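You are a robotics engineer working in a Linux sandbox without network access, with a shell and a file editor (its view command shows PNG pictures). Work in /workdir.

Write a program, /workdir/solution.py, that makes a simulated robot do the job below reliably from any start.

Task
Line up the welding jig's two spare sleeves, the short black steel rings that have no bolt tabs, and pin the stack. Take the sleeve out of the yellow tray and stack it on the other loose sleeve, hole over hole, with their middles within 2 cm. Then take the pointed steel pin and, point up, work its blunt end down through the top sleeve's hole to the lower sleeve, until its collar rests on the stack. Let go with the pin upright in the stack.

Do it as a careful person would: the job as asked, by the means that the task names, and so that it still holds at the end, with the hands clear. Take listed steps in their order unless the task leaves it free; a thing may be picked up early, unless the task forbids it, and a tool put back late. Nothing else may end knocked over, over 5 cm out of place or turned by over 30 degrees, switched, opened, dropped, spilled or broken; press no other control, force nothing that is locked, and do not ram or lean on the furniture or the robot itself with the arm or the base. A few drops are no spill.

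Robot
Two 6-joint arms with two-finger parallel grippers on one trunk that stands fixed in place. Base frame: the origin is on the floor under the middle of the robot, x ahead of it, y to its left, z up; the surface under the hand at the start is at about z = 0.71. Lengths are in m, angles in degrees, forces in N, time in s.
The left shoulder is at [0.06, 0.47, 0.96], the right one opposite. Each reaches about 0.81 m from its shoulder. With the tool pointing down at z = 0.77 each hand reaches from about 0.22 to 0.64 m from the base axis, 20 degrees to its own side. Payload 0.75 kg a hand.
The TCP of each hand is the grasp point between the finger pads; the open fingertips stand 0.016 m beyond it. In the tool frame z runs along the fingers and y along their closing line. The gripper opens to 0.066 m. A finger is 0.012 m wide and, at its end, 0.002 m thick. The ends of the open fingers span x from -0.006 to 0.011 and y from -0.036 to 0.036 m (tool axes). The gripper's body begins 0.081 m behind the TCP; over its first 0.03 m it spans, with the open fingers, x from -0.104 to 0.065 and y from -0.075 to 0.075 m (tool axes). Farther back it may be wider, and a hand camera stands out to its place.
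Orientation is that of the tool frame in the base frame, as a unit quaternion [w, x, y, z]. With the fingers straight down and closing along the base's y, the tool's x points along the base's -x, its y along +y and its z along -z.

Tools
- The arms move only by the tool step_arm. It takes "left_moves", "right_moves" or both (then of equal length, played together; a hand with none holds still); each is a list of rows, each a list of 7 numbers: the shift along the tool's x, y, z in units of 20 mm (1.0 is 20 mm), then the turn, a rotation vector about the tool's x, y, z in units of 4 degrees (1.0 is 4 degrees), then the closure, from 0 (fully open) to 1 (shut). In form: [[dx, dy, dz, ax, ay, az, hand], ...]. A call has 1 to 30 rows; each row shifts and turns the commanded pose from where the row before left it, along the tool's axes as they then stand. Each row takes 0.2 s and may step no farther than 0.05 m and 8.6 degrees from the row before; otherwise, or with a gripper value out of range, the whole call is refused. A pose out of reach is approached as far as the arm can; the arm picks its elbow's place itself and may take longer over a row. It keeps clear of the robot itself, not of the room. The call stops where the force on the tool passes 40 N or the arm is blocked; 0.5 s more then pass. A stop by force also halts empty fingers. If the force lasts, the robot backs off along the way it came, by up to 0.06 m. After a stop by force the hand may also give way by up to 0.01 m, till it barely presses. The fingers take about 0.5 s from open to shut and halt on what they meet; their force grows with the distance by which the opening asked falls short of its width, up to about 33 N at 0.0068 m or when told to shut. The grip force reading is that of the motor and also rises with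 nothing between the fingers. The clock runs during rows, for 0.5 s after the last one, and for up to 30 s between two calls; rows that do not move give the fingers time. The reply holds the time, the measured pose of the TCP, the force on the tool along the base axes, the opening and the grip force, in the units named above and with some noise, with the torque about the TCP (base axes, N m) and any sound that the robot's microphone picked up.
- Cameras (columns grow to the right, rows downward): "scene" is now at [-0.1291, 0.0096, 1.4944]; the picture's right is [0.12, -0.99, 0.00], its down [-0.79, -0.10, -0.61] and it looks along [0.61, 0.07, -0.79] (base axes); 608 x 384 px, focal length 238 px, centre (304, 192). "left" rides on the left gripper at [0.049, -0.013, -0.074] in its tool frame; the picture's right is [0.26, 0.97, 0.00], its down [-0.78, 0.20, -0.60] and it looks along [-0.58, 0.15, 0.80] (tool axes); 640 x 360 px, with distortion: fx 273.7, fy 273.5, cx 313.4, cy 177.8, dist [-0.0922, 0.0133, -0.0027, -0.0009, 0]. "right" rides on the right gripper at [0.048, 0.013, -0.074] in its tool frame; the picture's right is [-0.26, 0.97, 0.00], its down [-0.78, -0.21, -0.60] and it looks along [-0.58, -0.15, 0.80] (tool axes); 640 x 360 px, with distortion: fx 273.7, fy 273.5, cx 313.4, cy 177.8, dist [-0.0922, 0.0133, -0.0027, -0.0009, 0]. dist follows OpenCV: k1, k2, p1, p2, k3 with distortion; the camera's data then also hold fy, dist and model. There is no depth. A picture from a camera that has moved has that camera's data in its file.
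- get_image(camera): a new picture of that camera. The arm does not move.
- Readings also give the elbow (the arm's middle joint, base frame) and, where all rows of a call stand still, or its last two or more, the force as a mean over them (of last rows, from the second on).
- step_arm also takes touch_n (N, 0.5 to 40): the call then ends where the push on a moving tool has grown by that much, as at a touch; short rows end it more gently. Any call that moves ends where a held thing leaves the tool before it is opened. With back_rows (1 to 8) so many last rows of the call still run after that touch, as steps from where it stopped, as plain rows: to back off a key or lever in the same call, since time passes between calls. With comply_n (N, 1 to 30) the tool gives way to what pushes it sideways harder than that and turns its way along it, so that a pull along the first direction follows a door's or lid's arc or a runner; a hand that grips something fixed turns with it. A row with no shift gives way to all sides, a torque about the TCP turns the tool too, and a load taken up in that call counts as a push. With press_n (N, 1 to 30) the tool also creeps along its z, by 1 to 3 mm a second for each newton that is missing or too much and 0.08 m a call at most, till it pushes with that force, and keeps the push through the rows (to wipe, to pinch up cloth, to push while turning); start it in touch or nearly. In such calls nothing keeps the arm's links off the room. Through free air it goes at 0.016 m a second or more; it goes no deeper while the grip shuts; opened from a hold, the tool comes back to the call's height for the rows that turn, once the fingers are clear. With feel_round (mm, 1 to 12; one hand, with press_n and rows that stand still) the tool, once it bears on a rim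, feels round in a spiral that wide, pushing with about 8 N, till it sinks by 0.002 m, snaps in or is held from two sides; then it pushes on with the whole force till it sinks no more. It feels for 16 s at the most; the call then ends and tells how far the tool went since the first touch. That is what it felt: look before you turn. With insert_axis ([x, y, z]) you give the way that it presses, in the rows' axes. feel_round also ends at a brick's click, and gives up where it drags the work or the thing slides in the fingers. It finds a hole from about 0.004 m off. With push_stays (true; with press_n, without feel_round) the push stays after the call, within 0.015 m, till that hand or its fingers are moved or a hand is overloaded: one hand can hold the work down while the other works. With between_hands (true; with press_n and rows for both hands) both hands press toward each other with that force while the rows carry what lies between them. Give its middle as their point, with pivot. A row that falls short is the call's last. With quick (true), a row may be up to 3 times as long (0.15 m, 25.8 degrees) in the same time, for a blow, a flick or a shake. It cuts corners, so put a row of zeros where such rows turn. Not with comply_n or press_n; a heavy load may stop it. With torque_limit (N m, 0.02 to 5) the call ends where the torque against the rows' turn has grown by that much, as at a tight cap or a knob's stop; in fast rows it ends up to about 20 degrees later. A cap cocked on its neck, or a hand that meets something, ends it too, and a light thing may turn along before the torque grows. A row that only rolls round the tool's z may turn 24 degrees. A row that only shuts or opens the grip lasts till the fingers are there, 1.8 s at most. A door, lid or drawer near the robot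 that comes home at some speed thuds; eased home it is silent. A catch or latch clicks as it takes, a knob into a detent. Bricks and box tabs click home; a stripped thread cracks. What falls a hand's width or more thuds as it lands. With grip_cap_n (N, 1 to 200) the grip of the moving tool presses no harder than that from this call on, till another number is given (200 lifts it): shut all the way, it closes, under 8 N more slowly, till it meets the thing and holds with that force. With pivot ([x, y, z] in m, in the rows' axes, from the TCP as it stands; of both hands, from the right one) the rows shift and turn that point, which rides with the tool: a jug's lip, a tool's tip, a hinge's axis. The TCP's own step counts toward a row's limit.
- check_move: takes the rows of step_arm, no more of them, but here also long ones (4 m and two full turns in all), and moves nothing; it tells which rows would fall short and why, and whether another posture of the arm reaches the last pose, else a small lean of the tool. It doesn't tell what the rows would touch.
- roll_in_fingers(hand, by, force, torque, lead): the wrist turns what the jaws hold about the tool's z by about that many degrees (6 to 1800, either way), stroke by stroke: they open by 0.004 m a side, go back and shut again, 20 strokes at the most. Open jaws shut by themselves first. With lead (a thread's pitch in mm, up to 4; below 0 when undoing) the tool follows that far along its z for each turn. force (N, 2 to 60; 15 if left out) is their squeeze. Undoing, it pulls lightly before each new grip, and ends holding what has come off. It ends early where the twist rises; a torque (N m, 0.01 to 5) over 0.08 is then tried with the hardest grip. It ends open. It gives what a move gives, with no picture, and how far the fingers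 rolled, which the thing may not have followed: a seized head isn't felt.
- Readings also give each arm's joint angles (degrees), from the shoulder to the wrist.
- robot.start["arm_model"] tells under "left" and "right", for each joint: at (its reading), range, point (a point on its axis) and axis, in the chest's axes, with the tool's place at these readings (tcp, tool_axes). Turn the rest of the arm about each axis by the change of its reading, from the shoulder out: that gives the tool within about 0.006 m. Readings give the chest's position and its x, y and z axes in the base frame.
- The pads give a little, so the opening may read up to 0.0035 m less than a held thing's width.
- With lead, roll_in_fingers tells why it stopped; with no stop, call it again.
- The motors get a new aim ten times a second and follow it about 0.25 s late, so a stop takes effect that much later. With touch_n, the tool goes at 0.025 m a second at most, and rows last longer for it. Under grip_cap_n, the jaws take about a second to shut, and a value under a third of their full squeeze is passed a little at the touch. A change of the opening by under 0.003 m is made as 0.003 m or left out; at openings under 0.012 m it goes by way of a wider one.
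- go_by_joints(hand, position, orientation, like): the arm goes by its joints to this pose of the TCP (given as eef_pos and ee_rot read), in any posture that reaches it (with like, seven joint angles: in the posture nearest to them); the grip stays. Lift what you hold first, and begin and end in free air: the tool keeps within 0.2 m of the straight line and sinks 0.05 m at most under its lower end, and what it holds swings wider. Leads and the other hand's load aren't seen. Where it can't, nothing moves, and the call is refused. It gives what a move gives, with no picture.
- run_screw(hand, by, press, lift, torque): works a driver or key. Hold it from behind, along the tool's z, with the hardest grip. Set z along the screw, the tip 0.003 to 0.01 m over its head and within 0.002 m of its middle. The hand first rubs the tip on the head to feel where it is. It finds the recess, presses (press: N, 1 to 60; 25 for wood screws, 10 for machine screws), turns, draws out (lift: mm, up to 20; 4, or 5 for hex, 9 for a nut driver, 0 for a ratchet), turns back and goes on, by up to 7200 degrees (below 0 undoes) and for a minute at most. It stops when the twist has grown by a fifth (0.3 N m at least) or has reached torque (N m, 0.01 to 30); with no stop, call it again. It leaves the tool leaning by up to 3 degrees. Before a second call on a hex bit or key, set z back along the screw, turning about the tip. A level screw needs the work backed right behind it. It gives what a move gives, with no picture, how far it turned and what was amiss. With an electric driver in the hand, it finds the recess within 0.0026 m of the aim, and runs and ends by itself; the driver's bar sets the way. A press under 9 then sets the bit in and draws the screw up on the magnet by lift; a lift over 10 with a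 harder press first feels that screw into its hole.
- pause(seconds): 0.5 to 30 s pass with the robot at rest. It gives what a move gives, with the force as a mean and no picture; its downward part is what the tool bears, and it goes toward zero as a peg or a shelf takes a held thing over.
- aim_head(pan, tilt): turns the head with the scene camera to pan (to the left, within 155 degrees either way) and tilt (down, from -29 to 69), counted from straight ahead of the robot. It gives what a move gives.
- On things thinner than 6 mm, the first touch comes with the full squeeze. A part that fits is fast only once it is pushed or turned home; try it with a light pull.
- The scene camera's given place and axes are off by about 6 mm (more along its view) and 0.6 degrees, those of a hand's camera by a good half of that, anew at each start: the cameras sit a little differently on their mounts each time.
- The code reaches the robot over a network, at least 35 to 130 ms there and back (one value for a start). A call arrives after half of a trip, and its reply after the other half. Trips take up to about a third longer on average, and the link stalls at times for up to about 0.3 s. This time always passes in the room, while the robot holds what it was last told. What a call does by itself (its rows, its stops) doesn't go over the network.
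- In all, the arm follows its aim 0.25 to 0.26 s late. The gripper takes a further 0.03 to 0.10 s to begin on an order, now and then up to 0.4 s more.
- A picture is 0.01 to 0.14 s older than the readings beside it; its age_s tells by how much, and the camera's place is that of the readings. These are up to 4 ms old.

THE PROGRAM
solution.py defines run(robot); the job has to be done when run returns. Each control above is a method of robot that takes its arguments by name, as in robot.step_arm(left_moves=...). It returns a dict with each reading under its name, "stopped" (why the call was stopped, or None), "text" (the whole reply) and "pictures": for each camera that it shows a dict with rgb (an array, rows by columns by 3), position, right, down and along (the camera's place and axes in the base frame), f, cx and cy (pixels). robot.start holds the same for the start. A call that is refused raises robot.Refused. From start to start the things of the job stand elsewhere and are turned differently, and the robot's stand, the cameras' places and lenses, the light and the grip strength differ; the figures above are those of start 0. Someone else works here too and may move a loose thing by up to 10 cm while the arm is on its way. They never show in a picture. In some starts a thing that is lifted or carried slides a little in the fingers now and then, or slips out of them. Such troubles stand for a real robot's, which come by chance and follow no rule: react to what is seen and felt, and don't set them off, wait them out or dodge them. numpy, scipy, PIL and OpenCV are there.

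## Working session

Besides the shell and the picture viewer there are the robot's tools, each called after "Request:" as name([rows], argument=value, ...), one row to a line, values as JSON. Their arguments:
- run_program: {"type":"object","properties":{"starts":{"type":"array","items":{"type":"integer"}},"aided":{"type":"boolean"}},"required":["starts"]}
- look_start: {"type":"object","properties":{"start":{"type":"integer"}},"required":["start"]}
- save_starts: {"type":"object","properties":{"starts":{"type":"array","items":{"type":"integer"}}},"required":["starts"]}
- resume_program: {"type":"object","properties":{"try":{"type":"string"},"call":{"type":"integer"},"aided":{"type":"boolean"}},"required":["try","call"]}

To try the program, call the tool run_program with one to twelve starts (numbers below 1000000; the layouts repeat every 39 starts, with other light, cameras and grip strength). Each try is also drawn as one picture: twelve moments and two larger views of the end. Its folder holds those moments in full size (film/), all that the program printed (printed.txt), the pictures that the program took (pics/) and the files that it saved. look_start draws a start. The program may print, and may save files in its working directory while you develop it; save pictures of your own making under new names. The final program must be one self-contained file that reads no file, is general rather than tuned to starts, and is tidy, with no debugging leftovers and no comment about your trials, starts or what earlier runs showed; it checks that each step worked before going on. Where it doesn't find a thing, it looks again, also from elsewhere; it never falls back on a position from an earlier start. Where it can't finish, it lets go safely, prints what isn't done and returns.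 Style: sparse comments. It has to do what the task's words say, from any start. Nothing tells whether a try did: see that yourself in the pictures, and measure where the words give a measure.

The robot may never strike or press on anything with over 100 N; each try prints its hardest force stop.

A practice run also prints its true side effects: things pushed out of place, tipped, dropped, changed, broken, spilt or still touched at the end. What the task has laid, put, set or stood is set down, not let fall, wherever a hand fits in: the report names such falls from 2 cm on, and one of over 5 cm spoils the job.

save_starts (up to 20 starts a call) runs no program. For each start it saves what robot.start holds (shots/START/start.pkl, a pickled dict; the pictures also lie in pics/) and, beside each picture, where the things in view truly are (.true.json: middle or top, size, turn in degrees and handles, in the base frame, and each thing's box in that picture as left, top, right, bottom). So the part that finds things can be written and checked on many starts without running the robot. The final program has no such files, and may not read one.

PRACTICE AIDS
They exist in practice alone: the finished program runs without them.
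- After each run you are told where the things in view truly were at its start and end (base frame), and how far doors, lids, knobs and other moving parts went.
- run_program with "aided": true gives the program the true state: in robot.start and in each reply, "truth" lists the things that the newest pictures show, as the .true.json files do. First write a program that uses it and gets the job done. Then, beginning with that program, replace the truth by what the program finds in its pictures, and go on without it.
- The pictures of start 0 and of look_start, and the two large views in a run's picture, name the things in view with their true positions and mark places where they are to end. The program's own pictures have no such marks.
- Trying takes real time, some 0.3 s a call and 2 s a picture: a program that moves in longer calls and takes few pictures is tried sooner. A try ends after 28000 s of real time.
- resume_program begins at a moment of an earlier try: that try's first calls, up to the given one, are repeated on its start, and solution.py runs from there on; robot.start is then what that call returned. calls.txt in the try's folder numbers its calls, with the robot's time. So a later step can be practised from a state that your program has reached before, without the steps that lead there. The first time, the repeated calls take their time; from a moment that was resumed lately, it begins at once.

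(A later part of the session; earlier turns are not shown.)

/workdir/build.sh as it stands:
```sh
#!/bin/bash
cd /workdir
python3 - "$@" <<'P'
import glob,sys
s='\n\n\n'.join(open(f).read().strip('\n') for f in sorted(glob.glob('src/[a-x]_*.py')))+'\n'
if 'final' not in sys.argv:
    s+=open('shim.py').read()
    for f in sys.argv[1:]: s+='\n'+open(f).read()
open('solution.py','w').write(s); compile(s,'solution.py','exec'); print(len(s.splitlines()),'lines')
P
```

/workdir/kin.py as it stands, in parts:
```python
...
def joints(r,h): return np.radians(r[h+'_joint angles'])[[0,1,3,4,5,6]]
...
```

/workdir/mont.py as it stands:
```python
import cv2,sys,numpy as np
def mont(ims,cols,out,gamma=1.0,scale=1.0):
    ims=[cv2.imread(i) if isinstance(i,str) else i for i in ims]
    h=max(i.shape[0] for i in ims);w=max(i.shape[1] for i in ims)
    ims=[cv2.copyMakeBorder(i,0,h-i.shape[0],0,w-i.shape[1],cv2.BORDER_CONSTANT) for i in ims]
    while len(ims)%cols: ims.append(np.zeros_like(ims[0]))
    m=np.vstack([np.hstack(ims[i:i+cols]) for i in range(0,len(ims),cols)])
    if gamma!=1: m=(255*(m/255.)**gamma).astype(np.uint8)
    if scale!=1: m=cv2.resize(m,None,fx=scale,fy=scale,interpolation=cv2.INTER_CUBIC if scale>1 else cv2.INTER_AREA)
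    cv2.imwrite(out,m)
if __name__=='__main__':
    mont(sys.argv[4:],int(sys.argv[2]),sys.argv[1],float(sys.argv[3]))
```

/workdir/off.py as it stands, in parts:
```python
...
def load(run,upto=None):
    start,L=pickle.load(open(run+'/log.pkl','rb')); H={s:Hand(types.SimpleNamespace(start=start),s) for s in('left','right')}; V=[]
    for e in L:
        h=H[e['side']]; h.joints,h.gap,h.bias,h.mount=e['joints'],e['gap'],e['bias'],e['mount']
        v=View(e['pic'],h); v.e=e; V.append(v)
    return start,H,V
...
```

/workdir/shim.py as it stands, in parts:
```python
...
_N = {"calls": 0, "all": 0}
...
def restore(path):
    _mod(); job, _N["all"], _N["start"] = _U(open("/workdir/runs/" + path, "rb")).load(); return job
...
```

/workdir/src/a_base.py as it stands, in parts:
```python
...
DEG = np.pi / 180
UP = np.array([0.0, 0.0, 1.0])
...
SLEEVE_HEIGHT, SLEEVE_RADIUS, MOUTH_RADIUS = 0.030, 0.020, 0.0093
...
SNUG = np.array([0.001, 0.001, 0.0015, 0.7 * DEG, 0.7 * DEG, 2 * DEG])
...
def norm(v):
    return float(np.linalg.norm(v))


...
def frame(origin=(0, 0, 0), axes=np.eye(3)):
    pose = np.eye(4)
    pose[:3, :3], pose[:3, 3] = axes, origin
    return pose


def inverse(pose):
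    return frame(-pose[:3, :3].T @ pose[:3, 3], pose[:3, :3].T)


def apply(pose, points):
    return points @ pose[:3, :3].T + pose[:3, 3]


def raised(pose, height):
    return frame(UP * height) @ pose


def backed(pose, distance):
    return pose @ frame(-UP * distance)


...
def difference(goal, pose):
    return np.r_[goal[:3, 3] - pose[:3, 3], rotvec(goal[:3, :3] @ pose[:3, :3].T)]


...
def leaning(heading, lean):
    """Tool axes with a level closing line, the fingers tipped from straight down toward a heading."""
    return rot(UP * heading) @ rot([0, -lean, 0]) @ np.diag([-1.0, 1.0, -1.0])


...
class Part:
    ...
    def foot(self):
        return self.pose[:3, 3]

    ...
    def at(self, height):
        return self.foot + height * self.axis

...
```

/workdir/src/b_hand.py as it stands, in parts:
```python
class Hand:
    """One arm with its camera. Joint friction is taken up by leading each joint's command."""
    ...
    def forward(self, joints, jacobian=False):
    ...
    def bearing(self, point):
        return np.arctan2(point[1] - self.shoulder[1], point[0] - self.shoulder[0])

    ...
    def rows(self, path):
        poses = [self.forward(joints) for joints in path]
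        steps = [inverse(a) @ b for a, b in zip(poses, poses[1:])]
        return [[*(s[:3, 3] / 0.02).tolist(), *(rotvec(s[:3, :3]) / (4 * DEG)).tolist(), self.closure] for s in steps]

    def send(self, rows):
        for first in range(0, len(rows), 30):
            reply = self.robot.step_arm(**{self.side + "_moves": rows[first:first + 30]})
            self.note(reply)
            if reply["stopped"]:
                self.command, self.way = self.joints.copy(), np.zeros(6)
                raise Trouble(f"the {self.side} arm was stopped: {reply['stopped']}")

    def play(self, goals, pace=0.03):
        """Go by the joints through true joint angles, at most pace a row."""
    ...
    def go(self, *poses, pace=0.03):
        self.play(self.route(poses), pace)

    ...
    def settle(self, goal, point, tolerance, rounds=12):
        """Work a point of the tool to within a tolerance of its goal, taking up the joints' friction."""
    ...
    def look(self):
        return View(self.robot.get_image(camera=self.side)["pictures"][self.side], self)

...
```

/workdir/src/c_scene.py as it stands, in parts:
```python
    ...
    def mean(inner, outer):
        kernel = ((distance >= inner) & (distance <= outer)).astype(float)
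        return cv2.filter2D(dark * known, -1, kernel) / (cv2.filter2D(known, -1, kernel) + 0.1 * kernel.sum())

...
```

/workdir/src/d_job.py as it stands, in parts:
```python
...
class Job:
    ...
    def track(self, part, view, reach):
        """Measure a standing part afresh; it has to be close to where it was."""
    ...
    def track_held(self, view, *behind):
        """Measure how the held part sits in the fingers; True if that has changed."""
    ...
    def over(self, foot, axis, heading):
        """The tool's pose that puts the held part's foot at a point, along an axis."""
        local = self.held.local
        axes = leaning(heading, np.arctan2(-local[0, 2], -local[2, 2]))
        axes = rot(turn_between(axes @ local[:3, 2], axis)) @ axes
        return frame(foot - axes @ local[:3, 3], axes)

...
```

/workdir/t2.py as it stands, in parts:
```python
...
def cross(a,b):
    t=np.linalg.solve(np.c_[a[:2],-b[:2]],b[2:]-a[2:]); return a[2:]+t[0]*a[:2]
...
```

```bash
cd /workdir; cat exp1.py; cat runs/014_start1/printed.txt | cut -c1-200 | head -130
```

```text
def run(robot):
    np.set_printoptions(suppress=True,linewidth=300,precision=2,formatter={'float':lambda x:'%3.0f'%(100*x)})
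    hand, other = Hand(robot, "left"), Hand(robot, "right")
    print(np.degrees(hand.joints-hand.zero))
    other.go(frame((0.3, 0.4 * other.mirror, 1.0), leaning(0, 0)))
    p=np.array([.42,-.02,.86]); hand.go(frame(p,leaning(hand.bearing(p),22*DEG)))
    def cmd(*cs,rest=1):
        path=[hand.command]+list(cs); hand.command=path[-1]; hand.send(hand.rows(path+path[-1:]*rest))
    offs=[]
    for s in (1,-1,1,-1):
        cmd(*[hand.command+s*k*np.array([.3,.8,.5,.5,.5,.5])*DEG for k in range(1,7)]); offs.append(hand.command-hand.joints); print('off',np.degrees(offs[-1]))
    mid=np.mean(offs,0)
    cmd(hand.joints+mid,rest=20)
    for j,st in ((4,.06),(2,.06),(0,.025),(3,.05)):
        for s in (1,-1):
            q0=hand.joints.copy(); Q=[];U=[]
            for k in range(26):
                cmd(hand.command+np.eye(6)[j]*s*st*DEG); Q.append(np.degrees(hand.joints-q0)); U.append(np.degrees(hand.command-hand.joints-mid)[j])
            Q=np.array(Q); print('joint',j,s,'others',np.ptp(Q,axis=0)); print(' q',Q[:,j]); print(' u',np.array(U))
        cmd(hand.joints+mid,rest=5)
[  4  -5   4   2  -3  -1]
off [ 15  24  68  51 -23 -22]
off [-11 -210  -9  26 -65 -21]
off [ 18  10  95  54 -25 -19]
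off [ -3 -229  12   1 -80 -12]
joint 4 1 others [  7  14  43  24 178  17]
 q [  7  53  57  52  55  55  54  54  55  50  69  81  82  83  77  74  84 177 185 177 175 175 176 174 173 184]
 u [ 41   2   3  14  18  24  31  37  42  53  40  34  39  43  56  65  61 -26 -28 -14  -6  -0   5  13  20  14]
joint 4 -1 others [  4   7  30  11 160   9]
 q [ -2  -3  -3  -2  -1 -15 -11  -7 -24 -25 -25 -27 -28 -28 -41 -37 -83 -83 -84 -84 -84 -84 -86 -82 -155 -161]
 u [ 10   6  -1  -8 -14  -6 -16 -27 -15 -20 -26 -30 -35 -41 -35 -45  -4 -10 -15 -21 -27 -33 -37 -47  19  20]
joint 2 1 others [  8  25 158  40  50  20]
 q [ -1   8  14  12  22  22  13  17  67  71  69  83  82  84  86  86  97 101 106 124 130 150 150 154 158 155]
 u [  9   6   6  14  10  16  31  33 -11  -8  -0  -9  -2   2   6  12   8  10  10  -2  -2 -16 -10  -8  -6   3]
joint 2 -1 others [  5  10 146  11  69  15]
 q [  4   6   6   3 -10  -4 -23 -27 -29 -37 -35 -48 -79 -72 -76 -81 -80 -90 -99 -98 -106 -103 -112 -127 -135 -139]
 u [ -7 -15 -21 -24 -17 -29 -16 -18 -22 -19 -28 -21   4  -9 -11 -12 -19 -15 -12 -19 -17 -26 -23 -14 -12 -13]
joint 0 1 others [ 63  18  55  20  70  47]
 q [ -0   1   1   6  11  11  12  19  18  18  20  33  36  35  37  37  38  39  53  55  55  55  56  57  62  63]
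 u [  5   7   9   7   4   6   7   3   7   9   9  -1  -1   2   3   5   7   8  -4  -3  -1   2   4   5   2   4]
joint 0 -1 others [ 58  17  48  29  79  34]
 q [  1   2   2   3   3   4   3   3   3   1  -3  -4  -8 -11 -12 -14 -17 -20 -24 -30 -31 -37 -39 -40 -53 -53]
 u [  1  -3  -6  -9 -11 -15 -17 -19 -21 -22 -21 -22 -20 -20 -22 -22 -22 -21 -20 -16 -17 -14 -14 -16  -5  -8]
joint 3 1 others [  6  17  26 104  34  20]
 q [ -0  -0   5   5   5   5   5  47  47  47  47  47  47  53  53  53  97  97 102 102 102 104 104 104 104 104]
 u [ -0   5   5  10  15  20  25 -12  -8  -2   2   7  12  12  17  22 -17 -12 -13  -8  -3   1   6  11  16  21]
joint 3 -1 others [  5  11  18  88  14  16]
 q [  0   0   0   0   0   1   1   1 -26 -26 -26 -26 -26 -26 -29 -29 -29 -45 -58 -58 -58 -74 -74 -74 -87 -87]
 u [ 16  11   6   1  -4  -9 -15 -20   2  -3  -8 -13 -18 -23 -25 -30 -35 -24 -16 -21 -26 -15 -20 -25 -17 -22]
```

```bash
cd /workdir; cat > exp4.py <<'E'
def experiment(robot):
    np.set_printoptions(suppress=True,linewidth=300,precision=2,formatter={'float':lambda x:'%3.0f'%(100*x)})
    hand, other = Hand(robot, "left"), Hand(robot, "right")
    other.go(frame((0.3, 0.4 * other.mirror, 1.0), leaning(0, 0)))
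    p=np.array([.42,-.02,.86]); hand.go(frame(p,leaning(hand.bearing(p),22*DEG)))
    def cmd(*cs,rest=1):
        path=[hand.command]+list(cs); hand.command=path[-1]; hand.send(hand.rows(path+path[-1:]*rest))
    def series(name, step, n=24, rest=1):
        q0=hand.joints.copy(); Q=[]
        for k in range(n):
            cmd(hand.command+np.array(step)*DEG, rest=rest); Q.append(np.degrees(hand.joints-q0))
        print(name, 'off', np.degrees(hand.command-hand.joints))
        for r in np.array(Q).T: print('   ', r)
    cmd(rest=29)
    print(_N["last"]["text"])
    series("zero", [0]*6)
    series("waist", [.03,0,0,0,0,0])
    series("waist back", [-.03,0,0,0,0,0])
    series("shoulder", [0,.1,0,0,0,0], 36)
    series("zero", [0]*6, 10)
    series("roll", [0,0,0,0,0,.15])
    p0=hand.pose
    for k in range(4): hand.send([[0,0,0.004,0,0,0,0]]*30)
    print("tiny rows 9.6 mm", (inverse(p0)@hand.pose)[:3,3]*10)
E
./build.sh exp4.py
```

```text
936 lines
```

Request:
run_program(starts=[1], aided=true)

```text
start 1: the program ran to its end; ended at 180 s after 149 calls; force stops 0; side effects: none; picture: runs/017_start1/film.png
truly, at the start (base frame, m): spare bush middle [0.33, 0.23, 0.729], turned -90.0 degrees; spare bush middle [0.498, 0.009, 0.725], turned -25.0 degrees; locating pin middle [0.53, 0.18, 0.75], turned -90.0 degrees; pin tray middle [0.35, 0.23, 0.727], turned -90.0 degrees; shim middle [0.5, -0.215, 0.711], turned -65.0 degrees; gusset bracket middle [0.65, 0.2, 0.728], turned -78.0 degrees
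truly, at the end (base frame, m): spare bush middle [0.33, 0.23, 0.729], turned -90.0 degrees; spare bush middle [0.498, 0.009, 0.725], turned -25.0 degrees; locating pin middle [0.53, 0.18, 0.75], turned -90.0 degrees; shim middle [0.5, -0.215, 0.711], turned -65.0 degrees; pin tray middle [0.35, 0.23, 0.727], turned -90.0 degrees; shim middle [0.61, -0.275, 0.712], turned -125.0 degrees; gusset bracket middle [0.65, 0.2, 0.728], turned -78.0 degrees
  -3  -3  -4 -10 -11 -13 -16 -32 -32 -34 -34 -35 -42 -44 -45]
    [  2   5   6   5   6   5   5   5   7   7   8   9  18  18  21  20  18  17  17  18  18  19  22  21]
    [ -1  -7  -9  -7  -7  -3  -1  -0  -2  -1  -1  -3 -16 -18 -23 -19 -17 -15 -14 -14 -13  -9 -14 -10]
    [ -0   5   4   3   3   4   4   4   4   5   5   5   8   8   8  10  18  18  18  18  19  18  24  24]
    [ -0   9  10   9   8   7   5   4   4   4   3   4   6   7  10   8   9   7   7   6   5   2  10   7]
    [  1  -1   1   2   2  -1  -2  -2  -2  -4  -4  -4 -12 -13 -14 -20 -39 -40 -41 -41 -42 -24 -38 -38]
shoulder off [  6  36 -23  23  -0   7]
    [ -6  -8  -9 -11  -5  -5  -6  -6 -10  -7  -8 -10 -10  -8 -10  -9  -9 -12  -9 -12 -12 -11 -13 -13 -11 -10 -12 -12 -16 -15 -12 -11 -11 -12 -12 -15]
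    [  3   2   2   4   4   4   8  20  22  19  39  44  47  65  89  92  92  91 118 128 130 134 140 155 161 163 186 185 199 214 216 224 229 229 277 283]
    [ -3   3   8  13  19  19  15  20  23  43  39  45  45  30  37  33  35  46  37  39  39  35  42  58  50  49  50  58  47  59  57  59  60  64  58  55]
    [  8   8   8   3 -28 -28 -23 -31 -17 -28  -8  -8  -8 -13 -25 -36 -36 -25 -12  -6  -6  -6  -6  -5 -21 -21   8  -8 -14   5  -6  -6  -6  -6  -1  -0]
    [-17 -21 -26 -42 -19 -20 -10 -14 -13 -51 -12 -20 -23 -14  -8  -4  -7 -45 -19 -20 -22 -24 -61 -63 -46 -47 -43 -51 -43 -35 -32 -40 -51 -56  -5 -38]
    [  1  -2  -2  -2  16  16  18  34  40  46  40  39  39  42  27  43  43  31  31  27  27  27  26  24  24  26  15  21   6   3  11  12  11  11  13  11]
zero off [  8  31 -57  23  10   9]
    [ -0   1   1   1   1  -0   0  -0  -1  -2]
    [  1   4   2   2   2   7   8   9   9   5]
    [  7   2  11  15  19  14  18  21  25  34]
    [  0  -5  -5  -5  -5   0   0   0   0   0]
    [ -5   8   2  -0  -3   4  -1  -3  -8 -11]
    [ -0   3   3   3   4  -0   0  -0  -1  -2]
roll off [  3   1 -17  33 -55  28]
    [ -0   1   2   1  -2  -1  -0   0   2   4   7   7   6   7   7   6   6   7   6   6   9   8   3   5]
    [  1   3   3   5  11  10  10  12  18  18  17  16  20  21  23  17  15  20  24  24  28  28  27  31]
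    [  0  -4  -4  -7 -14 -13 -11 -12 -23 -24 -21 -19 -28 -30 -34 -20 -11 -19 -23 -23 -28 -26 -28 -40]
    [ -0 -18 -20 -20 -30 -30 -30 -43 -49 -49  -6  -8 -20 -21 -20 -21 -21 -26 -31 -31 -41 -41  -0 -11]
    [ -1   7   7   8   9   9   7   7  25  25  19  19  37  37  38  -5 -11   2  15  15   3   2  53  65]
    [  0  51  52  52 107 107 108 159 163 165 180 171 214 214 214 250 249 253 287 287 330 329 321 340]
tiny rows 9.6 mm [ -1   0   9]
```

```bash
cd /workdir; head -32 runs/017_start1/printed.txt | cut -c1-900
```

```text
time: 13.0
left_eef_pos: [0.4192, -0.0179, 0.8551]
left_ee_rot: [0.166, 0.444, 0.877, -0.083]
left_ft_force: [-8.1, 11.2, 1.8]
left_mean force: [-9.83, 14.15, 1.44]
left_wrist_torque: [0.12, 0.12, 0.0]
left_grip_width: 0.066
left_finger_force: 0.1
left_joint angles: [53.7, 43.3, 0.0, 65.5, -0.3, 49.9, 0.2]
left_elbow: [0.2071, 0.2689, 1.1381]
right_eef_pos: [0.299, -0.401, 1.0]
right_ee_rot: [0.0, 0.001, 1.0, 0.006]
right_ft_force: [6.4, 1.2, 1.6]
right_mean force: [7.9, 3.13, 1.78]
right_wrist_torque: [-0.09, 0.22, -0.02]
right_grip_width: 0.066
right_finger_force: 0.0
right_joint angles: [15.6, -19.7, 0.0, 121.8, 0.7, 77.8, 15.5]
right_elbow: [0.0162, -0.4819, 1.2621]
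left joints allow a turn about the tool's z of: [170.0, -170.0]
chest position: [0.0001, -0.0, 0.9599]
chest axes: [[1.0, 0.0, 0.0], [0.0, 1.0, 0.0], [0.0, 0.0, 1.0]]
head pan, tilt: [8.8, 42.4]
zero off [ -2   3 -24  45   3 -36]
    [  1   1   2   3   1   1   2   2   3   7   8   8   8  11  11  11  11  11  11  12  11  11  11  11]
    [  1   3   7   5   6   8   9  11  12  11  13  13  13  17  18  18  21  21  21  21  25  26  28  30]
    [ -2  -6 -12  -7  -8  -9 -11 -11 -14 -10 -11 -10 -10 -15 -15 -15 -17 -17 -16 -15 -19 -21 -21 -23]
    [ -0  -0  -0  -6  -5  -5  -6  -5  -5 -22 -22 -22 -22 -23 -23 -23 -23 -23 -23 -23 -17 -17 -17 -17]
    [  0   3   4  -6  -7  -7  -7 -10 -10 -16 -16 -18 -18 -16 -17 -18 -18 -18 -19 -21 -11 -10 -10 -11]
    [  1   1   1   5   3   3   4  -0   0  11  11  12  12  14  14  14  15  15  15  16  15  15  15  16]
waist off [ 19 -19  21  47 -31 -20]
    [  0  -0   1   1   1   3   4   7   8   8  15  14  16  16  26  27  35  36  37  42  43  43  50  51]
```

```bash
cd /workdir; cat > exp5.py <<'E'
from scipy.optimize import lsq_linear
def experiment(robot):
    hand, other = Hand(robot, "left"), Hand(robot, "right")
    other.go(frame((0.3, 0.4 * other.mirror, 1.0), leaning(0, 0)))
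    pt = np.array([0.02, 0, 0.052])
    def step_for(goal, gain, tilt, reg, dz):
        pose, J = hand.forward(hand.joints + hand.bias, True)
        J[:3] += np.cross(J[3:].T, pose[:3, :3] @ pt).T
        e = difference(goal @ frame(pt), pose @ frame(pt)); raw = e.copy()
        e[:2] *= gain; e[2] = -dz; e[3:] *= 0.3
        tol = np.array([.0003, .0003, .0005, tilt * DEG, tilt * DEG, 2 * DEG])
        A = np.vstack([J / tol[:, None], np.eye(6) / (np.array(reg) * DEG)]); b = np.r_[e / tol, np.zeros(6)]
        lo = np.full(6, -np.inf); lo[1] = 0.03 * DEG
        return raw, lsq_linear(A, b, (lo, np.inf), method="bvls").x
    for p in ([.5, .0, .84], [.36, .08, .84]):
        p = np.array(p); top = frame(p, leaning(hand.bearing(p), 19 * DEG)); b = hand.bearing(p)
        for gain, kick, tilt, reg, dz in [(1, 1, .4, [3] * 6, .001), (1, 0, .4, [3] * 6, .001), (.5, 0, .4, [3] * 6, .001), (.25, 0, .4, [3] * 6, .001), (0, 0, .4, [3] * 6, .001),
                                      (.5, 0, 1, [.5, 3, .3, .3, .15, 1], .001), (.5, 0, .4, [3] * 6, .0005)]:
            hand.LEAD = Hand.LEAD
            hand.go(raised(top, 0.03)); hand.go(top); hand.settle(raised(top, -0.004), pt, SNUG, 4)
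            hand.LEAD = Hand.LEAD * (1 if kick else [0, 1, 0, 0, 0, 0])
            E = []
            for k in range(26):
                raw, step = step_for(top, gain, tilt, reg, dz)
                E.append(raw)
                hand.play([hand.joints + hand.bias + step], 0.01)
            E = np.array(E)[2:]; r = E[:, :2] @ np.array([[np.cos(b), -np.sin(b)], [np.sin(b), np.cos(b)]]) * 1e3
            print(gain, kick, tilt, dz, "rms rad/tan", np.sqrt((r ** 2).mean(0)), "max", np.abs(r).max(0), "dz", np.diff(E[:, 2] * 1e3).mean().round(2), np.diff(E[:, 2] * 1e3).max().round(1), "tilt", np.degrees(np.abs(E[:, 3:]).max(0)))
E
./build.sh exp5.py
```

```text
940 lines
```

Request:
run_program(starts=[1,2], aided=true)

```text
start 1: the program ran to its end; ended at 438 s after 424 calls; force stops 0; side effects: none; picture: runs/018_start1/film.png
truly, at the start (base frame, m): spare bush middle [0.33, 0.23, 0.729], turned -90.0 degrees; spare bush middle [0.498, 0.009, 0.725], turned -25.0 degrees; locating pin middle [0.53, 0.18, 0.75], turned -90.0 degrees; pin tray middle [0.35, 0.23, 0.727], turned -90.0 degrees; shim middle [0.5, -0.215, 0.711], turned -65.0 degrees; gusset bracket middle [0.65, 0.2, 0.728], turned -78.0 degrees
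truly, at the end (base frame, m): spare bush middle [0.33, 0.23, 0.729], turned -90.0 degrees; spare bush middle [0.413, 0.054, 0.725], turned -17.0 degrees; locating pin middle [0.53, 0.18, 0.75], turned -90.0 degrees; pin tray middle [0.35, 0.23, 0.727], turned -90.0 degrees; gusset bracket middle [0.65, 0.2, 0.728], turned -78.0 degrees; shim middle [0.5, -0.215, 0.711], turned -65.0 degrees; shim middle [0.61, -0.275, 0.712], turned -125.0 degrees
truly, parts that move: front right hand clamp turns from 0 (shut) to 75 (open) degrees: -0 at the start, -0 to -0 on the way, -0 at the end
1 1 0.4 0.001 rms rad/tan [1.   0.85] max [2.29 1.36] dz 1.08 3.9 tilt [0.64 0.59 0.15]
1 0 0.4 0.001 rms rad/tan [0.87 0.41] max [2.07 0.87] dz 0.96 3.7 tilt [0.61 0.68 0.34]
0.5 0 0.4 0.001 rms rad/tan [0.71 0.67] max [1.5  1.81] dz 1.07 4.8 tilt [0.46 0.23 0.29]
0.25 0 0.4 0.001 rms rad/tan [0.62 0.99] max [1.19 1.76] dz 0.54 3.6 tilt [0.37 0.39 0.43]
0 0 0.4 0.001 rms rad/tan [0.63 1.82] max [1.43 3.67] dz 1.1 3.6 tilt [0.36 0.4  0.23]
0.5 0 1 0.001 rms rad/tan [0.68 0.31] max [1.68 0.7 ] dz 0.93 3.5 tilt [0.91 0.68 0.28]
0.5 0 0.4 0.0005 rms rad/tan [0.37 0.71] max [0.88 2.15] dz 0.46 2.7 tilt [0.34 0.34 0.16]
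1 1 0.4 0.001 rms rad/tan [0.94 0.49] max [2.04 1.17] dz 1.05 2.7 tilt [0.58 0.37 0.31]
1 0 0.4 0.001 rms rad/tan [1.62 0.68] max [3.61 2.1 ] dz 0.96 3.5 tilt [0.71 0.67 0.15]
0.5 0 0.4 0.001 rms rad/tan [1.72 0.37] max [3.47 0.97] dz 0.87 2.4 tilt [0.53 0.46 0.09]
0.25 0 0.4 0.001 rms rad/tan [0.29 0.42] max [0.72 0.72] dz 0.98 2.6 tilt [0.17 0.08 0.1 ]
0 0 0.4 0.001 rms rad/tan [1.25 0.35] max [2.44 0.74] dz 1.08 3.9 tilt [0.37 0.31 0.25]
0.5 0 1 0.001 rms rad/tan [1.25 0.57] max [2.91 1.01] dz 1.05 2.7 tilt [1.48 1.33 0.26]
0.5 0 0.4 0.0005 rms rad/tan [0.94 0.86] max [3.01 1.88] dz 0.59 2.1 tilt [0.34 0.5  0.26]

start 2: the program ran to its end; ended at 425 s after 424 calls; force stops 0; side effects: none; picture: runs/018_start2/film.png
truly, at the start (base frame, m): spare bush middle [0.23, 0.18, 0.729], turned -90.0 degrees; spare bush middle [0.312, -0.146, 0.725], turned -78.0 degrees; locating pin middle [0.43, 0.13, 0.75], turned -90.0 degrees; shim middle [0.4, -0.265, 0.711], turned -65.0 degrees; pin tray middle [0.25, 0.18, 0.727], turned -90.0 degrees; shim middle [0.51, -0.325, 0.712], turned -125.0 degrees; gusset bracket middle [0.55, 0.15, 0.728], turned -78.0 degrees; front right hand clamp middle [0.673, -0.119, 1.195], turned to -0.0 degrees (shut 0.0, open 75.0)
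truly, at the end (base frame, m): spare bush middle [0.23, 0.18, 0.729], turned -90.0 degrees; spare bush middle [0.312, -0.146, 0.725], turned -78.0 degrees; locating pin middle [0.43, 0.13, 0.75], turned -90.0 degrees; pin tray middle [0.25, 0.18, 0.727], turned -90.0 degrees; gusset bracket middle [0.55, 0.15, 0.728], turned -78.0 degrees; shim middle [0.4, -0.265, 0.711], turned -65.0 degrees; shim middle [0.51, -0.325, 0.712], turned -125.0 degrees
truly, parts that move: front right hand clamp turns from 0 (shut) to 75 (open) degrees: -0 at the start, -0 to -0 on the way, -0 at the end
1 1 0.4 0.001 rms rad/tan [0.65 0.63] max [1.62 1.33] dz 1.1 7.9 tilt [0.44 0.35 0.07]
1 0 0.4 0.001 rms rad/tan [0.61 0.52] max [1.92 1.6 ] dz 0.66 2.2 tilt [0.33 0.47 0.22]
0.5 0 0.4 0.001 rms rad/tan [0.65 0.53] max [1.09 1.3 ] dz 0.87 4.7 tilt [0.46 0.48 0.25]
0.25 0 0.4 0.001 rms rad/tan [1.01 0.74] max [2.23 1.31] dz 0.63 3.5 tilt [0.59 0.9  0.38]
0 0 0.4 0.001 rms rad/tan [1.56 1.02] max [2.84 1.4 ] dz 0.68 3.7 tilt [0.38 0.34 0.38]
0.5 0 1 0.001 rms rad/tan [0.72 0.48] max [1.57 0.8 ] dz 1.0 3.4 tilt [0.79 0.85 0.18]
0.5 0 0.4 0.0005 rms rad/tan [0.37 0.69] max [0.64 1.57] dz 0.32 1.9 tilt [0.59 0.45 0.32]
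1 1 0.4 0.001 rms rad/tan [0.82 0.37] max [2.36 0.93] dz 0.97 1.7 tilt [0.52 0.51 0.34]
1 0 0.4 0.001 rms rad/tan [1.   0.37] max [2.56 1.2 ] dz 1.01 2.9 tilt [0.35 0.26 0.29]
0.5 0 0.4 0.001 rms rad/tan [1.43 0.48] max [2.72 1.16] dz 1.06 3.2 tilt [0.41 0.33 0.36]
0.25 0 0.4 0.001 rms rad/tan [1.22 0.58] max [2.7  1.87] dz 1.01 2.8 tilt [0.51 0.28 0.33]
0 0 0.4 0.001 rms rad/tan [1.89 1.2 ] max [3.46 2.52] dz 1.07 3.5 tilt [0.27 0.38 0.35]
0.5 0 1 0.001 rms rad/tan [0.59 0.44] max [1.2 1.2] dz 1.04 2.6 tilt [1.66 1.49 0.34]
0.5 0 0.4 0.0005 rms rad/tan [0.95 0.41] max [2.54 1.23] dz 0.49 2.4 tilt [0.43 0.32 0.32]
```

```bash
cd /workdir; cat > exp3.py <<'E'
from scipy.optimize import lsq_linear
def step_for(hand, pt, goal, dz, gain=.7, tilt=1, reg=[.5, 3, .4, .4, .2, 1]):
    pose, J = hand.forward(hand.joints + hand.bias, True)
    J[:3] += np.cross(J[3:].T, pose[:3, :3] @ pt).T
    e = difference(goal @ frame(pt), pose @ frame(pt))
    e[:2] *= gain; e[2] = -dz; e[3:] *= 0.3
    tol = np.array([.0003, .0003, .0005, tilt * DEG, tilt * DEG, 2 * DEG])
    A = np.vstack([J / tol[:, None], np.eye(6) / (np.array(reg) * DEG)]); b = np.r_[e / tol, np.zeros(6)]
    lo = np.full(6, -np.inf); lo[1] = 0.05 * DEG if dz else 0
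    return lsq_linear(A, b, (lo, np.inf), method="bvls").x
def experiment(robot):
    job = restore("015_start1/ck_hover.pkl")
    hand, upper, lower, pin = job.hand, job.upper, job.lower, job.pin
    pt = pin.local[:3, 3].copy()
    def hover(gap, d): return job.over(upper.at(SLEEVE_HEIGHT + gap) + np.r_[d, 0] / 1e3, UP, job.heading)
    for d in [(1.2, 0), (-1.2, 0), (0, 1.2), (0, -1.2), (2, 0), (-2, 0), (0, 2), (0, -2), (2.8, 0), (0, -2.8), (-2.8, 0), (0, 2.8)]:
        print("offset", d)
        hand.LEAD = Hand.LEAD
        hand.settle(hover(0.007, d), pt, SNUG * [1, 1, 1, 1, 1, 1], 6)
        view = hand.look(); job.track_held(view); job.track(upper, view, 8); pt = pin.local[:3, 3].copy()
        upper.local = frame(upper.foot + (upper.axis - UP) * 0.03)
        goal = hover(-0.005, d); floor = apply(goal, pt)[2]; out = []
        hand.LEAD = Hand.LEAD * [0, 1, 0, 0, 0, 0]
        while (height := apply(hand.pose, pt)[2] - floor) > 0:
            if hand.lag > hand.free_lag + 0.55 * DEG: break
            hand.play([hand.joints + hand.bias + step_for(hand, pt, goal, .001)], 0.01)
            r = (pin.foot - upper.at(0.03)) * 1e3
            if r[2] < 2.5: out.append("%.1f,%.1f,%.1f|%.2f" % (*r, np.degrees(hand.lag - hand.free_lag)))
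        print("   ", "IN " if height <= 0 else "RIM", "  ".join(out))
        view = hand.look(); job.track(copy(upper), view, 8)
        hand.LEAD = Hand.LEAD
        hand.settle(raised(hand.pose, 0.005 + max(0, upper.at(.03)[2] - pin.foot[2])), pt, SNUG, 6)
        view = hand.look(); job.track(upper, view, 12)
E
./build.sh exp3.py
```

```text
945 lines
```

Request:
resume_program(try="015_start1", call=125)

```text
start 1: the program ran to its end; ended at 512 s after 400 calls; force stops 0; side effects: pin is still touched; picture: runs/019_start1/film.png
truly, at the start (base frame, m): spare bush middle [0.33, 0.23, 0.729], turned -90.0 degrees; spare bush middle [0.498, 0.009, 0.725], turned -25.0 degrees; locating pin middle [0.53, 0.18, 0.75], turned -90.0 degrees; pin tray middle [0.35, 0.23, 0.727], turned -90.0 degrees; shim middle [0.5, -0.215, 0.711], turned -65.0 degrees; gusset bracket middle [0.65, 0.2, 0.728], turned -78.0 degrees
truly, at the end (base frame, m): spare bush middle [0.486, 0.018, 0.755], turned -143.0 degrees; spare bush middle [0.498, 0.009, 0.725], turned -25.0 degrees; locating pin middle [0.487, 0.018, 0.811], turned -93.0 degrees; shim middle [0.5, -0.215, 0.711], turned -65.0 degrees; gusset bracket middle [0.65, 0.2, 0.728], turned -78.0 degrees; pin tray middle [0.35, 0.23, 0.727], turned -90.0 degrees; shim middle [0.61, -0.275, 0.712], turned -125.0 degrees
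491.6  19.6 741. ] ax [-0.2  0.1] m 0.99 rel [ 0.59 -2.12  7.57]
    IN  -0.8,-2.3,0.3|0.00  -0.7,-2.3,0.4|0.12  -0.3,-2.0,-0.6|0.16  0.1,-1.9,-1.1|0.22  0.2,-1.7,-1.9|0.29  0.5,-1.4,-3.9|0.00  1.0,-1.8,-4.0|0.09  1.1,-1.6,-5.0|0.03
  v22 ? [492.   19.6 740.6] ax [-0.1 -0. ] m 0.95 rel [ 0.64 -1.49 -4.65]
  v23 upper [491.5  19.7 740.8] ax [-0.1  0.1] m 0.96 rel [ 0.53 -2.18  4.82]
offset (2.8, 0)
  v24 held [20.3  0.4 51.8] ax [18.4 -0.3] m 1.00 
  v24 upper [491.4  19.5 740.9] ax [-0.1  0.1] m 0.97 rel [3.95 0.47 6.3 ]
    IN  2.7,2.7,1.3|-1.25  1.7,2.2,1.8|-0.94  2.2,0.6,2.3|0.00  3.3,-0.3,1.2|0.00  3.9,-0.9,1.1|0.09  3.2,-0.5,0.3|0.15  2.1,0.6,-1.3|0.00  2.2,0.4,-1.4|0.12  2.3,-0.1,-1.9|0.23  2.4,-0.2,-2.0|0.34  1.8,0.2,-5.0|0.00  1.9,0.1,-7.4|0.00
  v25 ? [491.9  19.6 740.6] ax [-0.1 -0. ] m 0.94 rel [ 1.41  0.04 -7.1 ]
  v26 upper [491.9  19.9 741.1] ax [-0.1  0.1] m 0.98 rel [ 1.53 -0.28  4.68]
offset (0, -2.8)
  v27 held [20.3  0.4 51.7] ax [18.3 -0.3] m 0.97 
  v27 upper [491.8  19.5 740.9] ax [-0.2  0.1] m 0.99 rel [-0.5  -3.51  7.8 ]
    IN  -0.2,-1.9,1.7|0.00  -0.2,-1.9,1.6|0.18  -0.4,-1.3,-0.9|0.00  0.6,-2.3,-1.2|0.00  0.8,-2.4,-1.3|0.12  0.9,-2.6,-1.4|0.20  1.3,-2.9,-1.4|0.34  0.8,-4.0,-3.0|0.33  -0.6,-4.4,-3.9|0.36  -0.6,-3.9,-5.8|0.00
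  v28 ? [490.9  16.5 740.6] ax [-0.  0.] m 0.96 rel [ 0.17 -0.77 -5.5 ]
  v29 upper [490.7  16.7 740.9] ax [-0.1  0.1] m 0.97 rel [ 0.12 -1.65  4.03]
offset (-2.8, 0)
  v30 held [20.4  0.4 51.8] ax [18.5 -0.3] m 0.96 
  v30 upper [490.5  16.3 740.9] ax [-0.1  0.2] m 0.88 rel [-2.55  0.29  7.21]
    RIM -3.4,0.1,2.2|0.11  -3.3,-0.2,0.9|0.00  -2.7,-0.8,0.5|-0.00  -2.2,-1.2,0.6|0.04  -1.9,-1.9,0.5|0.11  -1.9,-1.8,0.3|0.12  -2.0,-1.7,0.3|0.17  -3.5,0.2,0.0|0.16  -3.3,0.1,-0.1|0.27  -2.5,0.2,-0.3|0.32  -1.9,-0.2,-0.2|0.41  -1.8,-0.3,-0.2|0.46  -1.5,-0.1,0.0|0.54  -1.2,-0.4,-0.1|0.58
  v31 ? [491.   16.9 740.7] ax [-0.  0.] m 0.88 rel [-1.7  -0.91  0.12]
  v32 upper [491.   16.2 740.7] ax [-0.1  0. ] m 0.95 rel [-0.19  1.73  5.33]
offset (0, 2.8)
  v33 held [20.9  0.4 51.6] ax [19.2 -0.2] m 0.98 
  v33 upper [491.   16.3 740.8] ax [-0.1  0.1] m 0.94 rel [0.07 2.78 7.57]
    IN  -1.7,4.1,1.0|0.00  -1.2,3.1,0.7|0.25  -1.1,3.0,0.5|0.41  0.0,1.9,-0.0|0.00  0.1,1.9,-0.1|0.04  1.6,0.9,0.2|0.08  -0.5,1.9,-1.7|0.05  -0.1,2.2,-1.7|0.16  -0.1,2.8,-3.5|0.00  -0.5,3.3,-5.7|0.00
  v34 ? [489.9  19.3 741.7] ax [-0.1 -0. ] m 0.75 rel [ 0.51  0.34 -6.57]
  v35 upper [490.3  19.2 740.6] ax [-0.1 -0. ] m 0.93 rel [-0.85  1.41  1.47]
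```

```bash
cd /workdir; head -52 runs/019_start1/printed.txt | cut -c1-330
```

```text
offset (1.2, 0)
  v0 held [20.3  0.5 51.7] ax [18.4 -0.5] m 0.95 
  v0 upper [504.2   8.3 741.1] ax [-0.6  0.2] m 0.88 rel [ 0.17 -0.73  5.71]
    IN  0.8,0.1,2.1|0.00  1.1,0.3,2.0|0.13  1.2,0.5,0.1|0.00  1.0,0.7,-0.9|0.10  1.1,0.7,-1.3|0.22  1.3,0.4,-1.7|0.28  1.4,-0.3,-3.5|0.00  1.5,-0.3,-3.9|0.04  1.6,-0.2,-4.2|0.07  2.1,-0.6,-4.3|0.17  2.0,-0.7,-5.2|0.22
  v1 ? [504.    8.4 740.8] ax [-0.1 -0. ] m 0.81 rel [ 1.96 -0.68 -4.91]
  v2 upper [503.8   8.8 741.3] ax [-0.1 -0. ] m 0.87 rel [ 1.46 -0.99  3.37]
offset (-1.2, 0)
  v3 held [20.3  0.5 51.7] ax [18.4 -0.4] m 0.98 
  v3 upper [503.5   8.8 741.3] ax [-0.2 -0. ] m 0.89 rel [-1.03  0.31  8.03]
    IN  -2.6,0.4,2.2|-0.35  -0.4,-0.2,2.3|0.26  -1.2,0.5,-0.1|0.00  -1.2,0.5,-0.2|0.13  -1.1,0.5,-0.2|0.24  -0.6,-0.1,-0.3|0.25  -0.5,0.4,-1.8|0.00  -0.3,0.0,-2.6|0.05  0.1,-0.7,-2.7|0.13  -2.1,0.9,-6.6|0.00
  v4 ? [501.   10.1 741. ] ax [-0. -0.] m 0.85 rel [ 0.3  -0.32 -6.28]
  v5 upper [500.1  10.5 741.2] ax [-0.1  0. ] m 0.90 rel [ 0.96 -1.36  4.78]
offset (0, 1.2)
  v6 held [20.3  0.5 51.7] ax [18.3 -0.4] m 0.98 
  v6 upper [498.3  13.7 741.3] ax [-0.2  0.1] m 0.94 rel [ 1.59 -1.7   7.75]
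    IN  -1.0,1.8,-0.3|0.00  -1.0,1.8,-0.3|0.20  -0.1,1.1,-1.0|0.00  1.0,1.2,-1.1|0.07  1.0,1.1,-1.6|0.08  1.2,0.1,-3.3|0.18  0.1,0.9,-5.6|0.22
  v7 ? [497.9  14.6 740.8] ax [-0. -0.] m 0.93 rel [ 0.43  0.06 -5.15]
  v8 upper [496.5  15.9 741.2] ax [-0.1  0.1] m 0.98 rel [ 1.95 -1.76  5.83]
offset (0, -1.2)
  v9 held [20.3  0.4 51.7] ax [18.3 -0.4] m 0.97 
  v9 upper [494.1  17.2 741.2] ax [-0.1  0.1] m 0.93 rel [ 2.38 -2.43  7.71]
    IN  0.2,0.2,1.5|-0.88  -0.6,-0.2,1.7|-0.72  -0.2,-0.0,1.3|0.00  0.1,-0.1,0.9|0.07  0.7,-1.1,-0.4|0.00  0.6,-1.6,-1.0|0.07  0.4,-1.6,-1.1|0.09  0.3,-1.6,-1.4|0.16  0.6,-2.2,-1.4|0.27  0.3,-0.7,-3.4|0.18  0.3,-0.6,-3.4|0.31  0.2,-0.2,-4.4|0.34  -0.2,-0.1,-5.9|0.37
  v10 ? [494.3  17.2 740.8] ax [-0.1 -0. ] m 0.93 rel [-0.47  0.07 -5.43]
  v11 upper [492.6  17.9 741.1] ax [-0.1  0.1] m 0.97 rel [ 1.29 -1.47  4.9 ]
offset (2, 0)
  v12 held [20.2  0.4 51.7] ax [18.2 -0.4] m 0.98 
  v12 upper [491.5  19.1 741. ] ax [-0.1  0.1] m 0.98 rel [ 2.78 -1.76  6.94]
    IN  2.1,-0.3,2.4|0.05  2.1,-0.4,2.3|0.13  2.8,-0.8,2.3|0.26  2.4,-0.9,0.7|0.26  1.8,-0.9,-0.9|0.30  1.7,-0.2,-1.5|0.40  0.1,1.4,-3.5|0.00  2.3,-1.1,-3.0|0.00  1.1,-0.2,-5.8|0.05
  v13 ? [492.3  19.3 740.6] ax [-0.  0.] m 0.97 rel [ 0.27 -0.28 -5.38]
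  v14 upper [491.7  19.2 740.7] ax [-0.1  0.1] m 0.94 rel [ 0.53 -1.15  4.72]
offset (-2, 0)
  v15 held [20.3  0.4 51.8] ax [18.5 -0.3] m 0.99 
  v15 upper [491.8  19.2 740.7] ax [-0.1  0.1] m 0.88 rel [-2.65  0.37  7.95]
    IN  -2.0,0.1,2.2|0.00  -1.9,0.1,1.7|0.07  -1.8,0.1,0.6|0.07  -1.7,-0.1,0.2|0.11  -1.5,-0.4,0.2|0.24  -1.2,-0.3,-1.1|0.00  -1.0,-0.4,-1.1|-0.01  -1.0,-0.4,-1.3|0.02  -1.0,0.4,-2.2|0.02  -2.0,1.2,-6.4|0.00
  v16 ? [492.2  19.4 738.8] ax [-0.  0.] m 0.63 rel [-2.43  1.02 -4.58]
  v17 upper [491.6  19.2 740.7] ax [-0.  0.] m 0.89 rel [-2.37  0.57  5.37]
offset (0, 2)
  v18 held [20.3  0.4 51.8] ax [18.4 -0.3] m 0.97 
  v18 upper [491.5  19.6 740.9] ax [-0.1  0. ] m 0.96 rel [-0.04  1.61  6.26]
    IN  -0.6,3.0,1.5|0.29  0.3,2.0,0.5|0.00  0.5,2.0,0.4|0.07  0.5,1.8,0.1|0.11  0.8,1.2,-0.7|0.12  1.4,0.7,-0.8|0.16  -0.2,1.0,-2.5|0.00  -0.4,1.1,-2.8|0.04  0.0,1.1,-3.6|0.10  -1.0,2.1,-6.0|0.04
  v19 ? [491.7  19.6 739. ] ax [-0.  0.] m 0.62 rel [-1.33  2.01 -4.18]
  v20 upper [492.   19.6 740.9] ax [-0.1 -0. ] m 0.88 rel [-1.89  1.62  5.17]
offset (0, -2)
  v21 held [20.3  0.4 51.8] ax [18.4 -0.3] m 0.98 
  v21 upper [491.6  19.6 741. ] ax [-0.2  0.1] m 0.99 rel [ 0.59 -2.12  7.57]
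    IN  -0.8,-2.3,0.3|0.00  -0.7,-2.3,0.4|0.12  -0.3,-2.0,-0.6|0.16  0.1,-1.9,-1.1|0.22  0.2,-1.7,-1.9|0.29  0.5,-1.4,-3.9|0.00  1.0,-1.8,-4.0|0.09  1.1,-1.6,-5.0|0.03
  v22 ? [492.   19.6 740.6] ax [-0.1 -0. ] m 0.95 rel [ 0.64 -1.49 -4.65]
  v23 upper [491.5  19.7 740.8] ax [-0.1  0.1] m 0.96 rel [ 0.53 -2.18  4.82]
offset (2.8, 0)
  v24 held [20.3  0.4 51.8] ax [18.4 -0.3] m 1.00 
  v24 upper [491.4  19.5 740.9] ax [-0.1  0.1] m 0.97 rel [3.95 0.47 6.3 ]
    IN  2.7,2.7,1.3|-1.25  1.7,2.2,1.8|-0.94  2.2,0.6,2.3|0.00  3.3,-0.3,1.2|0.00  3.9,-0.9,1.1|0.09  3.2,-0.5,0.3|0.15  2.1,0.6,-1.3|0.00  2.2,0.4,-1.4|0.12  2.3,-0.1,-1.9|0.23  2.4,-0.2,-2.0|0.34  1.8,0.2,-5.0|0.00  1.9,0.1,-7.4|0.00
```

```bash
cd /workdir; cat > t13.py <<'E'
from off import *
for run in ['012_start1','012_start3','013_start3','015_start1','018_start1','018_start2']:
    st,L=pickle.load(open('runs/'+run+'/log.pkl','rb')); h=Hand(types.SimpleNamespace(start=st),'left')
    M=[m for m in pickle.load(open('runs/'+run+'/mov.pkl','rb')) if m[0]=='left']
    R={}
    for p,m in zip(M,M[1:]):
        dq=np.degrees(m[2]-p[2]); off=np.degrees(m[1]-m[2])
        if .2<abs(dq[1]) and m[3]<=5:
            w=backed(h.forward(m[2]),h.wrist_length*.6)[:3,3]; r=norm((w-h.shoulder)[:2])
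            R.setdefault((round(r/.04)*.04,dq[1]>0,m[5]<.06),[]).append(off[1])
    print(run)
    for k in sorted(R): print('   r %.2f %s %s n=%d  mean %.2f sd %.2f'%(k[0],'down' if k[1] else 'up  ','held' if k[2] else '    ',len(R[k]),np.mean(R[k]),np.std(R[k])))
E
python3 t13.py
```

```text
012_start1
   r 0.32 up        n=1  mean -0.94 sd 0.00
   r 0.32 up   held n=6  mean -1.46 sd 0.07
   r 0.32 down      n=4  mean 0.52 sd 0.08
   r 0.48 up        n=1  mean -1.62 sd 0.00
   r 0.48 down      n=1  mean 0.38 sd 0.00
   r 0.52 up   held n=7  mean -2.17 sd 0.09
   r 0.52 down      n=1  mean 0.43 sd 0.00
   r 0.56 down      n=1  mean -0.13 sd 0.00
   r 0.60 up        n=4  mean -2.37 sd 0.10
   r 0.60 up   held n=2  mean -2.61 sd 0.07
   r 0.60 down held n=10  mean -0.19 sd 0.19
012_start3
   r 0.32 up        n=1  mean -0.90 sd 0.00
   r 0.32 down      n=1  mean 0.53 sd 0.00
   r 0.36 up   held n=5  mean -1.87 sd 0.09
   r 0.36 down      n=1  mean 0.42 sd 0.00
   r 0.48 up        n=2  mean -1.91 sd 0.19
   r 0.48 down      n=1  mean 0.49 sd 0.00
   r 0.52 up        n=6  mean -2.21 sd 0.11
   r 0.52 up   held n=9  mean -2.24 sd 0.12
   r 0.52 down      n=3  mean 0.39 sd 0.16
   r 0.52 down held n=12  mean 0.12 sd 0.10
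   r 0.56 down      n=1  mean 0.50 sd 0.00Traceback (most recent call last):
  File "/workdir/t13.py", line 3, in <module>
    st,L=pickle.load(open('runs/'+run+'/log.pkl','rb')); h=Hand(types.SimpleNamespace(start=st),'left')
                     ~~~~^^^^^^^^^^^^^^^^^^^^^^^^^^^^^
FileNotFoundError: [Errno 2] No such file or directory: 'runs/013_start3/log.pkl'
```

```bash
cd /workdir; sed -i "s/'012_start1','012_start3','013_start3',//" t13.py; python3 t13.py
```

```text
015_start1
   r 0.32 up        n=1  mean -0.79 sd 0.00
   r 0.32 up   held n=6  mean -1.49 sd 0.05
   r 0.32 down      n=3  mean 0.58 sd 0.02
   r 0.48 up        n=1  mean -1.61 sd 0.00
   r 0.48 down      n=1  mean 0.52 sd 0.00
   r 0.52 up   held n=7  mean -2.25 sd 0.10
   r 0.52 down      n=1  mean 0.48 sd 0.00
   r 0.52 down held n=1  mean 0.18 sd 0.00
   r 0.56 down      n=1  mean -0.20 sd 0.00
   r 0.60 up        n=3  mean -2.29 sd 0.07
   r 0.60 down held n=12  mean -0.16 sd 0.19
018_start1
   r 0.44 up        n=6  mean -1.47 sd 0.11
   r 0.44 down      n=50  mean 0.49 sd 0.09
   r 0.60 up        n=8  mean -2.16 sd 0.52
   r 0.60 down      n=37  mean -0.10 sd 0.21
018_start2
   r 0.44 up        n=6  mean -1.47 sd 0.10
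   r 0.44 down      n=54  mean 0.63 sd 0.10
   r 0.60 up        n=10  mean -2.39 sd 0.28
   r 0.60 down      n=29  mean 0.12 sd 0.20
```

```bash
cd /workdir; python3 - <<'E'
import json,glob
d=json.load(open(sorted(glob.glob('shots/1/pics/*scene*.true.json'))[0]))
for t in (d if isinstance(d,list) else d.get('things',d)): print(t)
import pickle,numpy as np
for s in range(39):
    T={}
    for f in glob.glob(f'shots/{s}/pics/*.true.json'):
        for t in json.load(open(f)): T[(t['name'],tuple(np.round(t['centre'],2)))]=t
    print(s,[(k[0][:9],*map(float,k[1][:2]),T[k].get('turn')) for k in sorted(T) if k[0][:3] in('spa','pin','gus','loc')])
E
```

```text
{'name': 'spare bush', 'centre': [0.33, 0.23, 0.729], 'size': [0.04, 0.04, 0.03], 'yaw': -90.0, 'tilt': 0, 'foot_top_z': [0.714, 0.744], 'box': [244, 270, 259, 288]}
{'name': 'spare bush', 'centre': [0.498, 0.009, 0.725], 'size': [0.04, 0.04, 0.03], 'yaw': -25.0, 'tilt': 0, 'foot_top_z': [0.71, 0.74], 'box': [326, 236, 339, 251]}
{'name': 'locating pin', 'centre': [0.53, 0.18, 0.75], 'size': [0.026, 0.026, 0.08], 'yaw': -90.0, 'tilt': 0, 'foot_top_z': [0.71, 0.79], 'box': [278, 216, 286, 229]}
{'name': 'pin tray', 'centre': [0.35, 0.23, 0.727], 'size': [0.152, 0.2, 0.035], 'yaw': -90.0, 'tilt': 0, 'foot_top_z': [0.71, 0.745], 'box': [218, 240, 284, 312]}
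{'name': 'shim', 'centre': [0.5, -0.215, 0.711], 'size': [0.06, 0.04, 0.003], 'yaw': -65.0, 'tilt': 0, 'foot_top_z': [0.71, 0.713], 'box': [391, 247, 414, 262]}
{'name': 'gusset bracket', 'centre': [0.65, 0.2, 0.728], 'size': [0.08, 0.05, 0.036], 'yaw': -78.0, 'tilt': 0, 'foot_top_z': [0.71, 0.746], 'box': [273, 195, 295, 212]}Traceback (most recent call last):
  File "<stdin>", line 8, in <module>
TypeError: string indices must be integers, not 'str'
```

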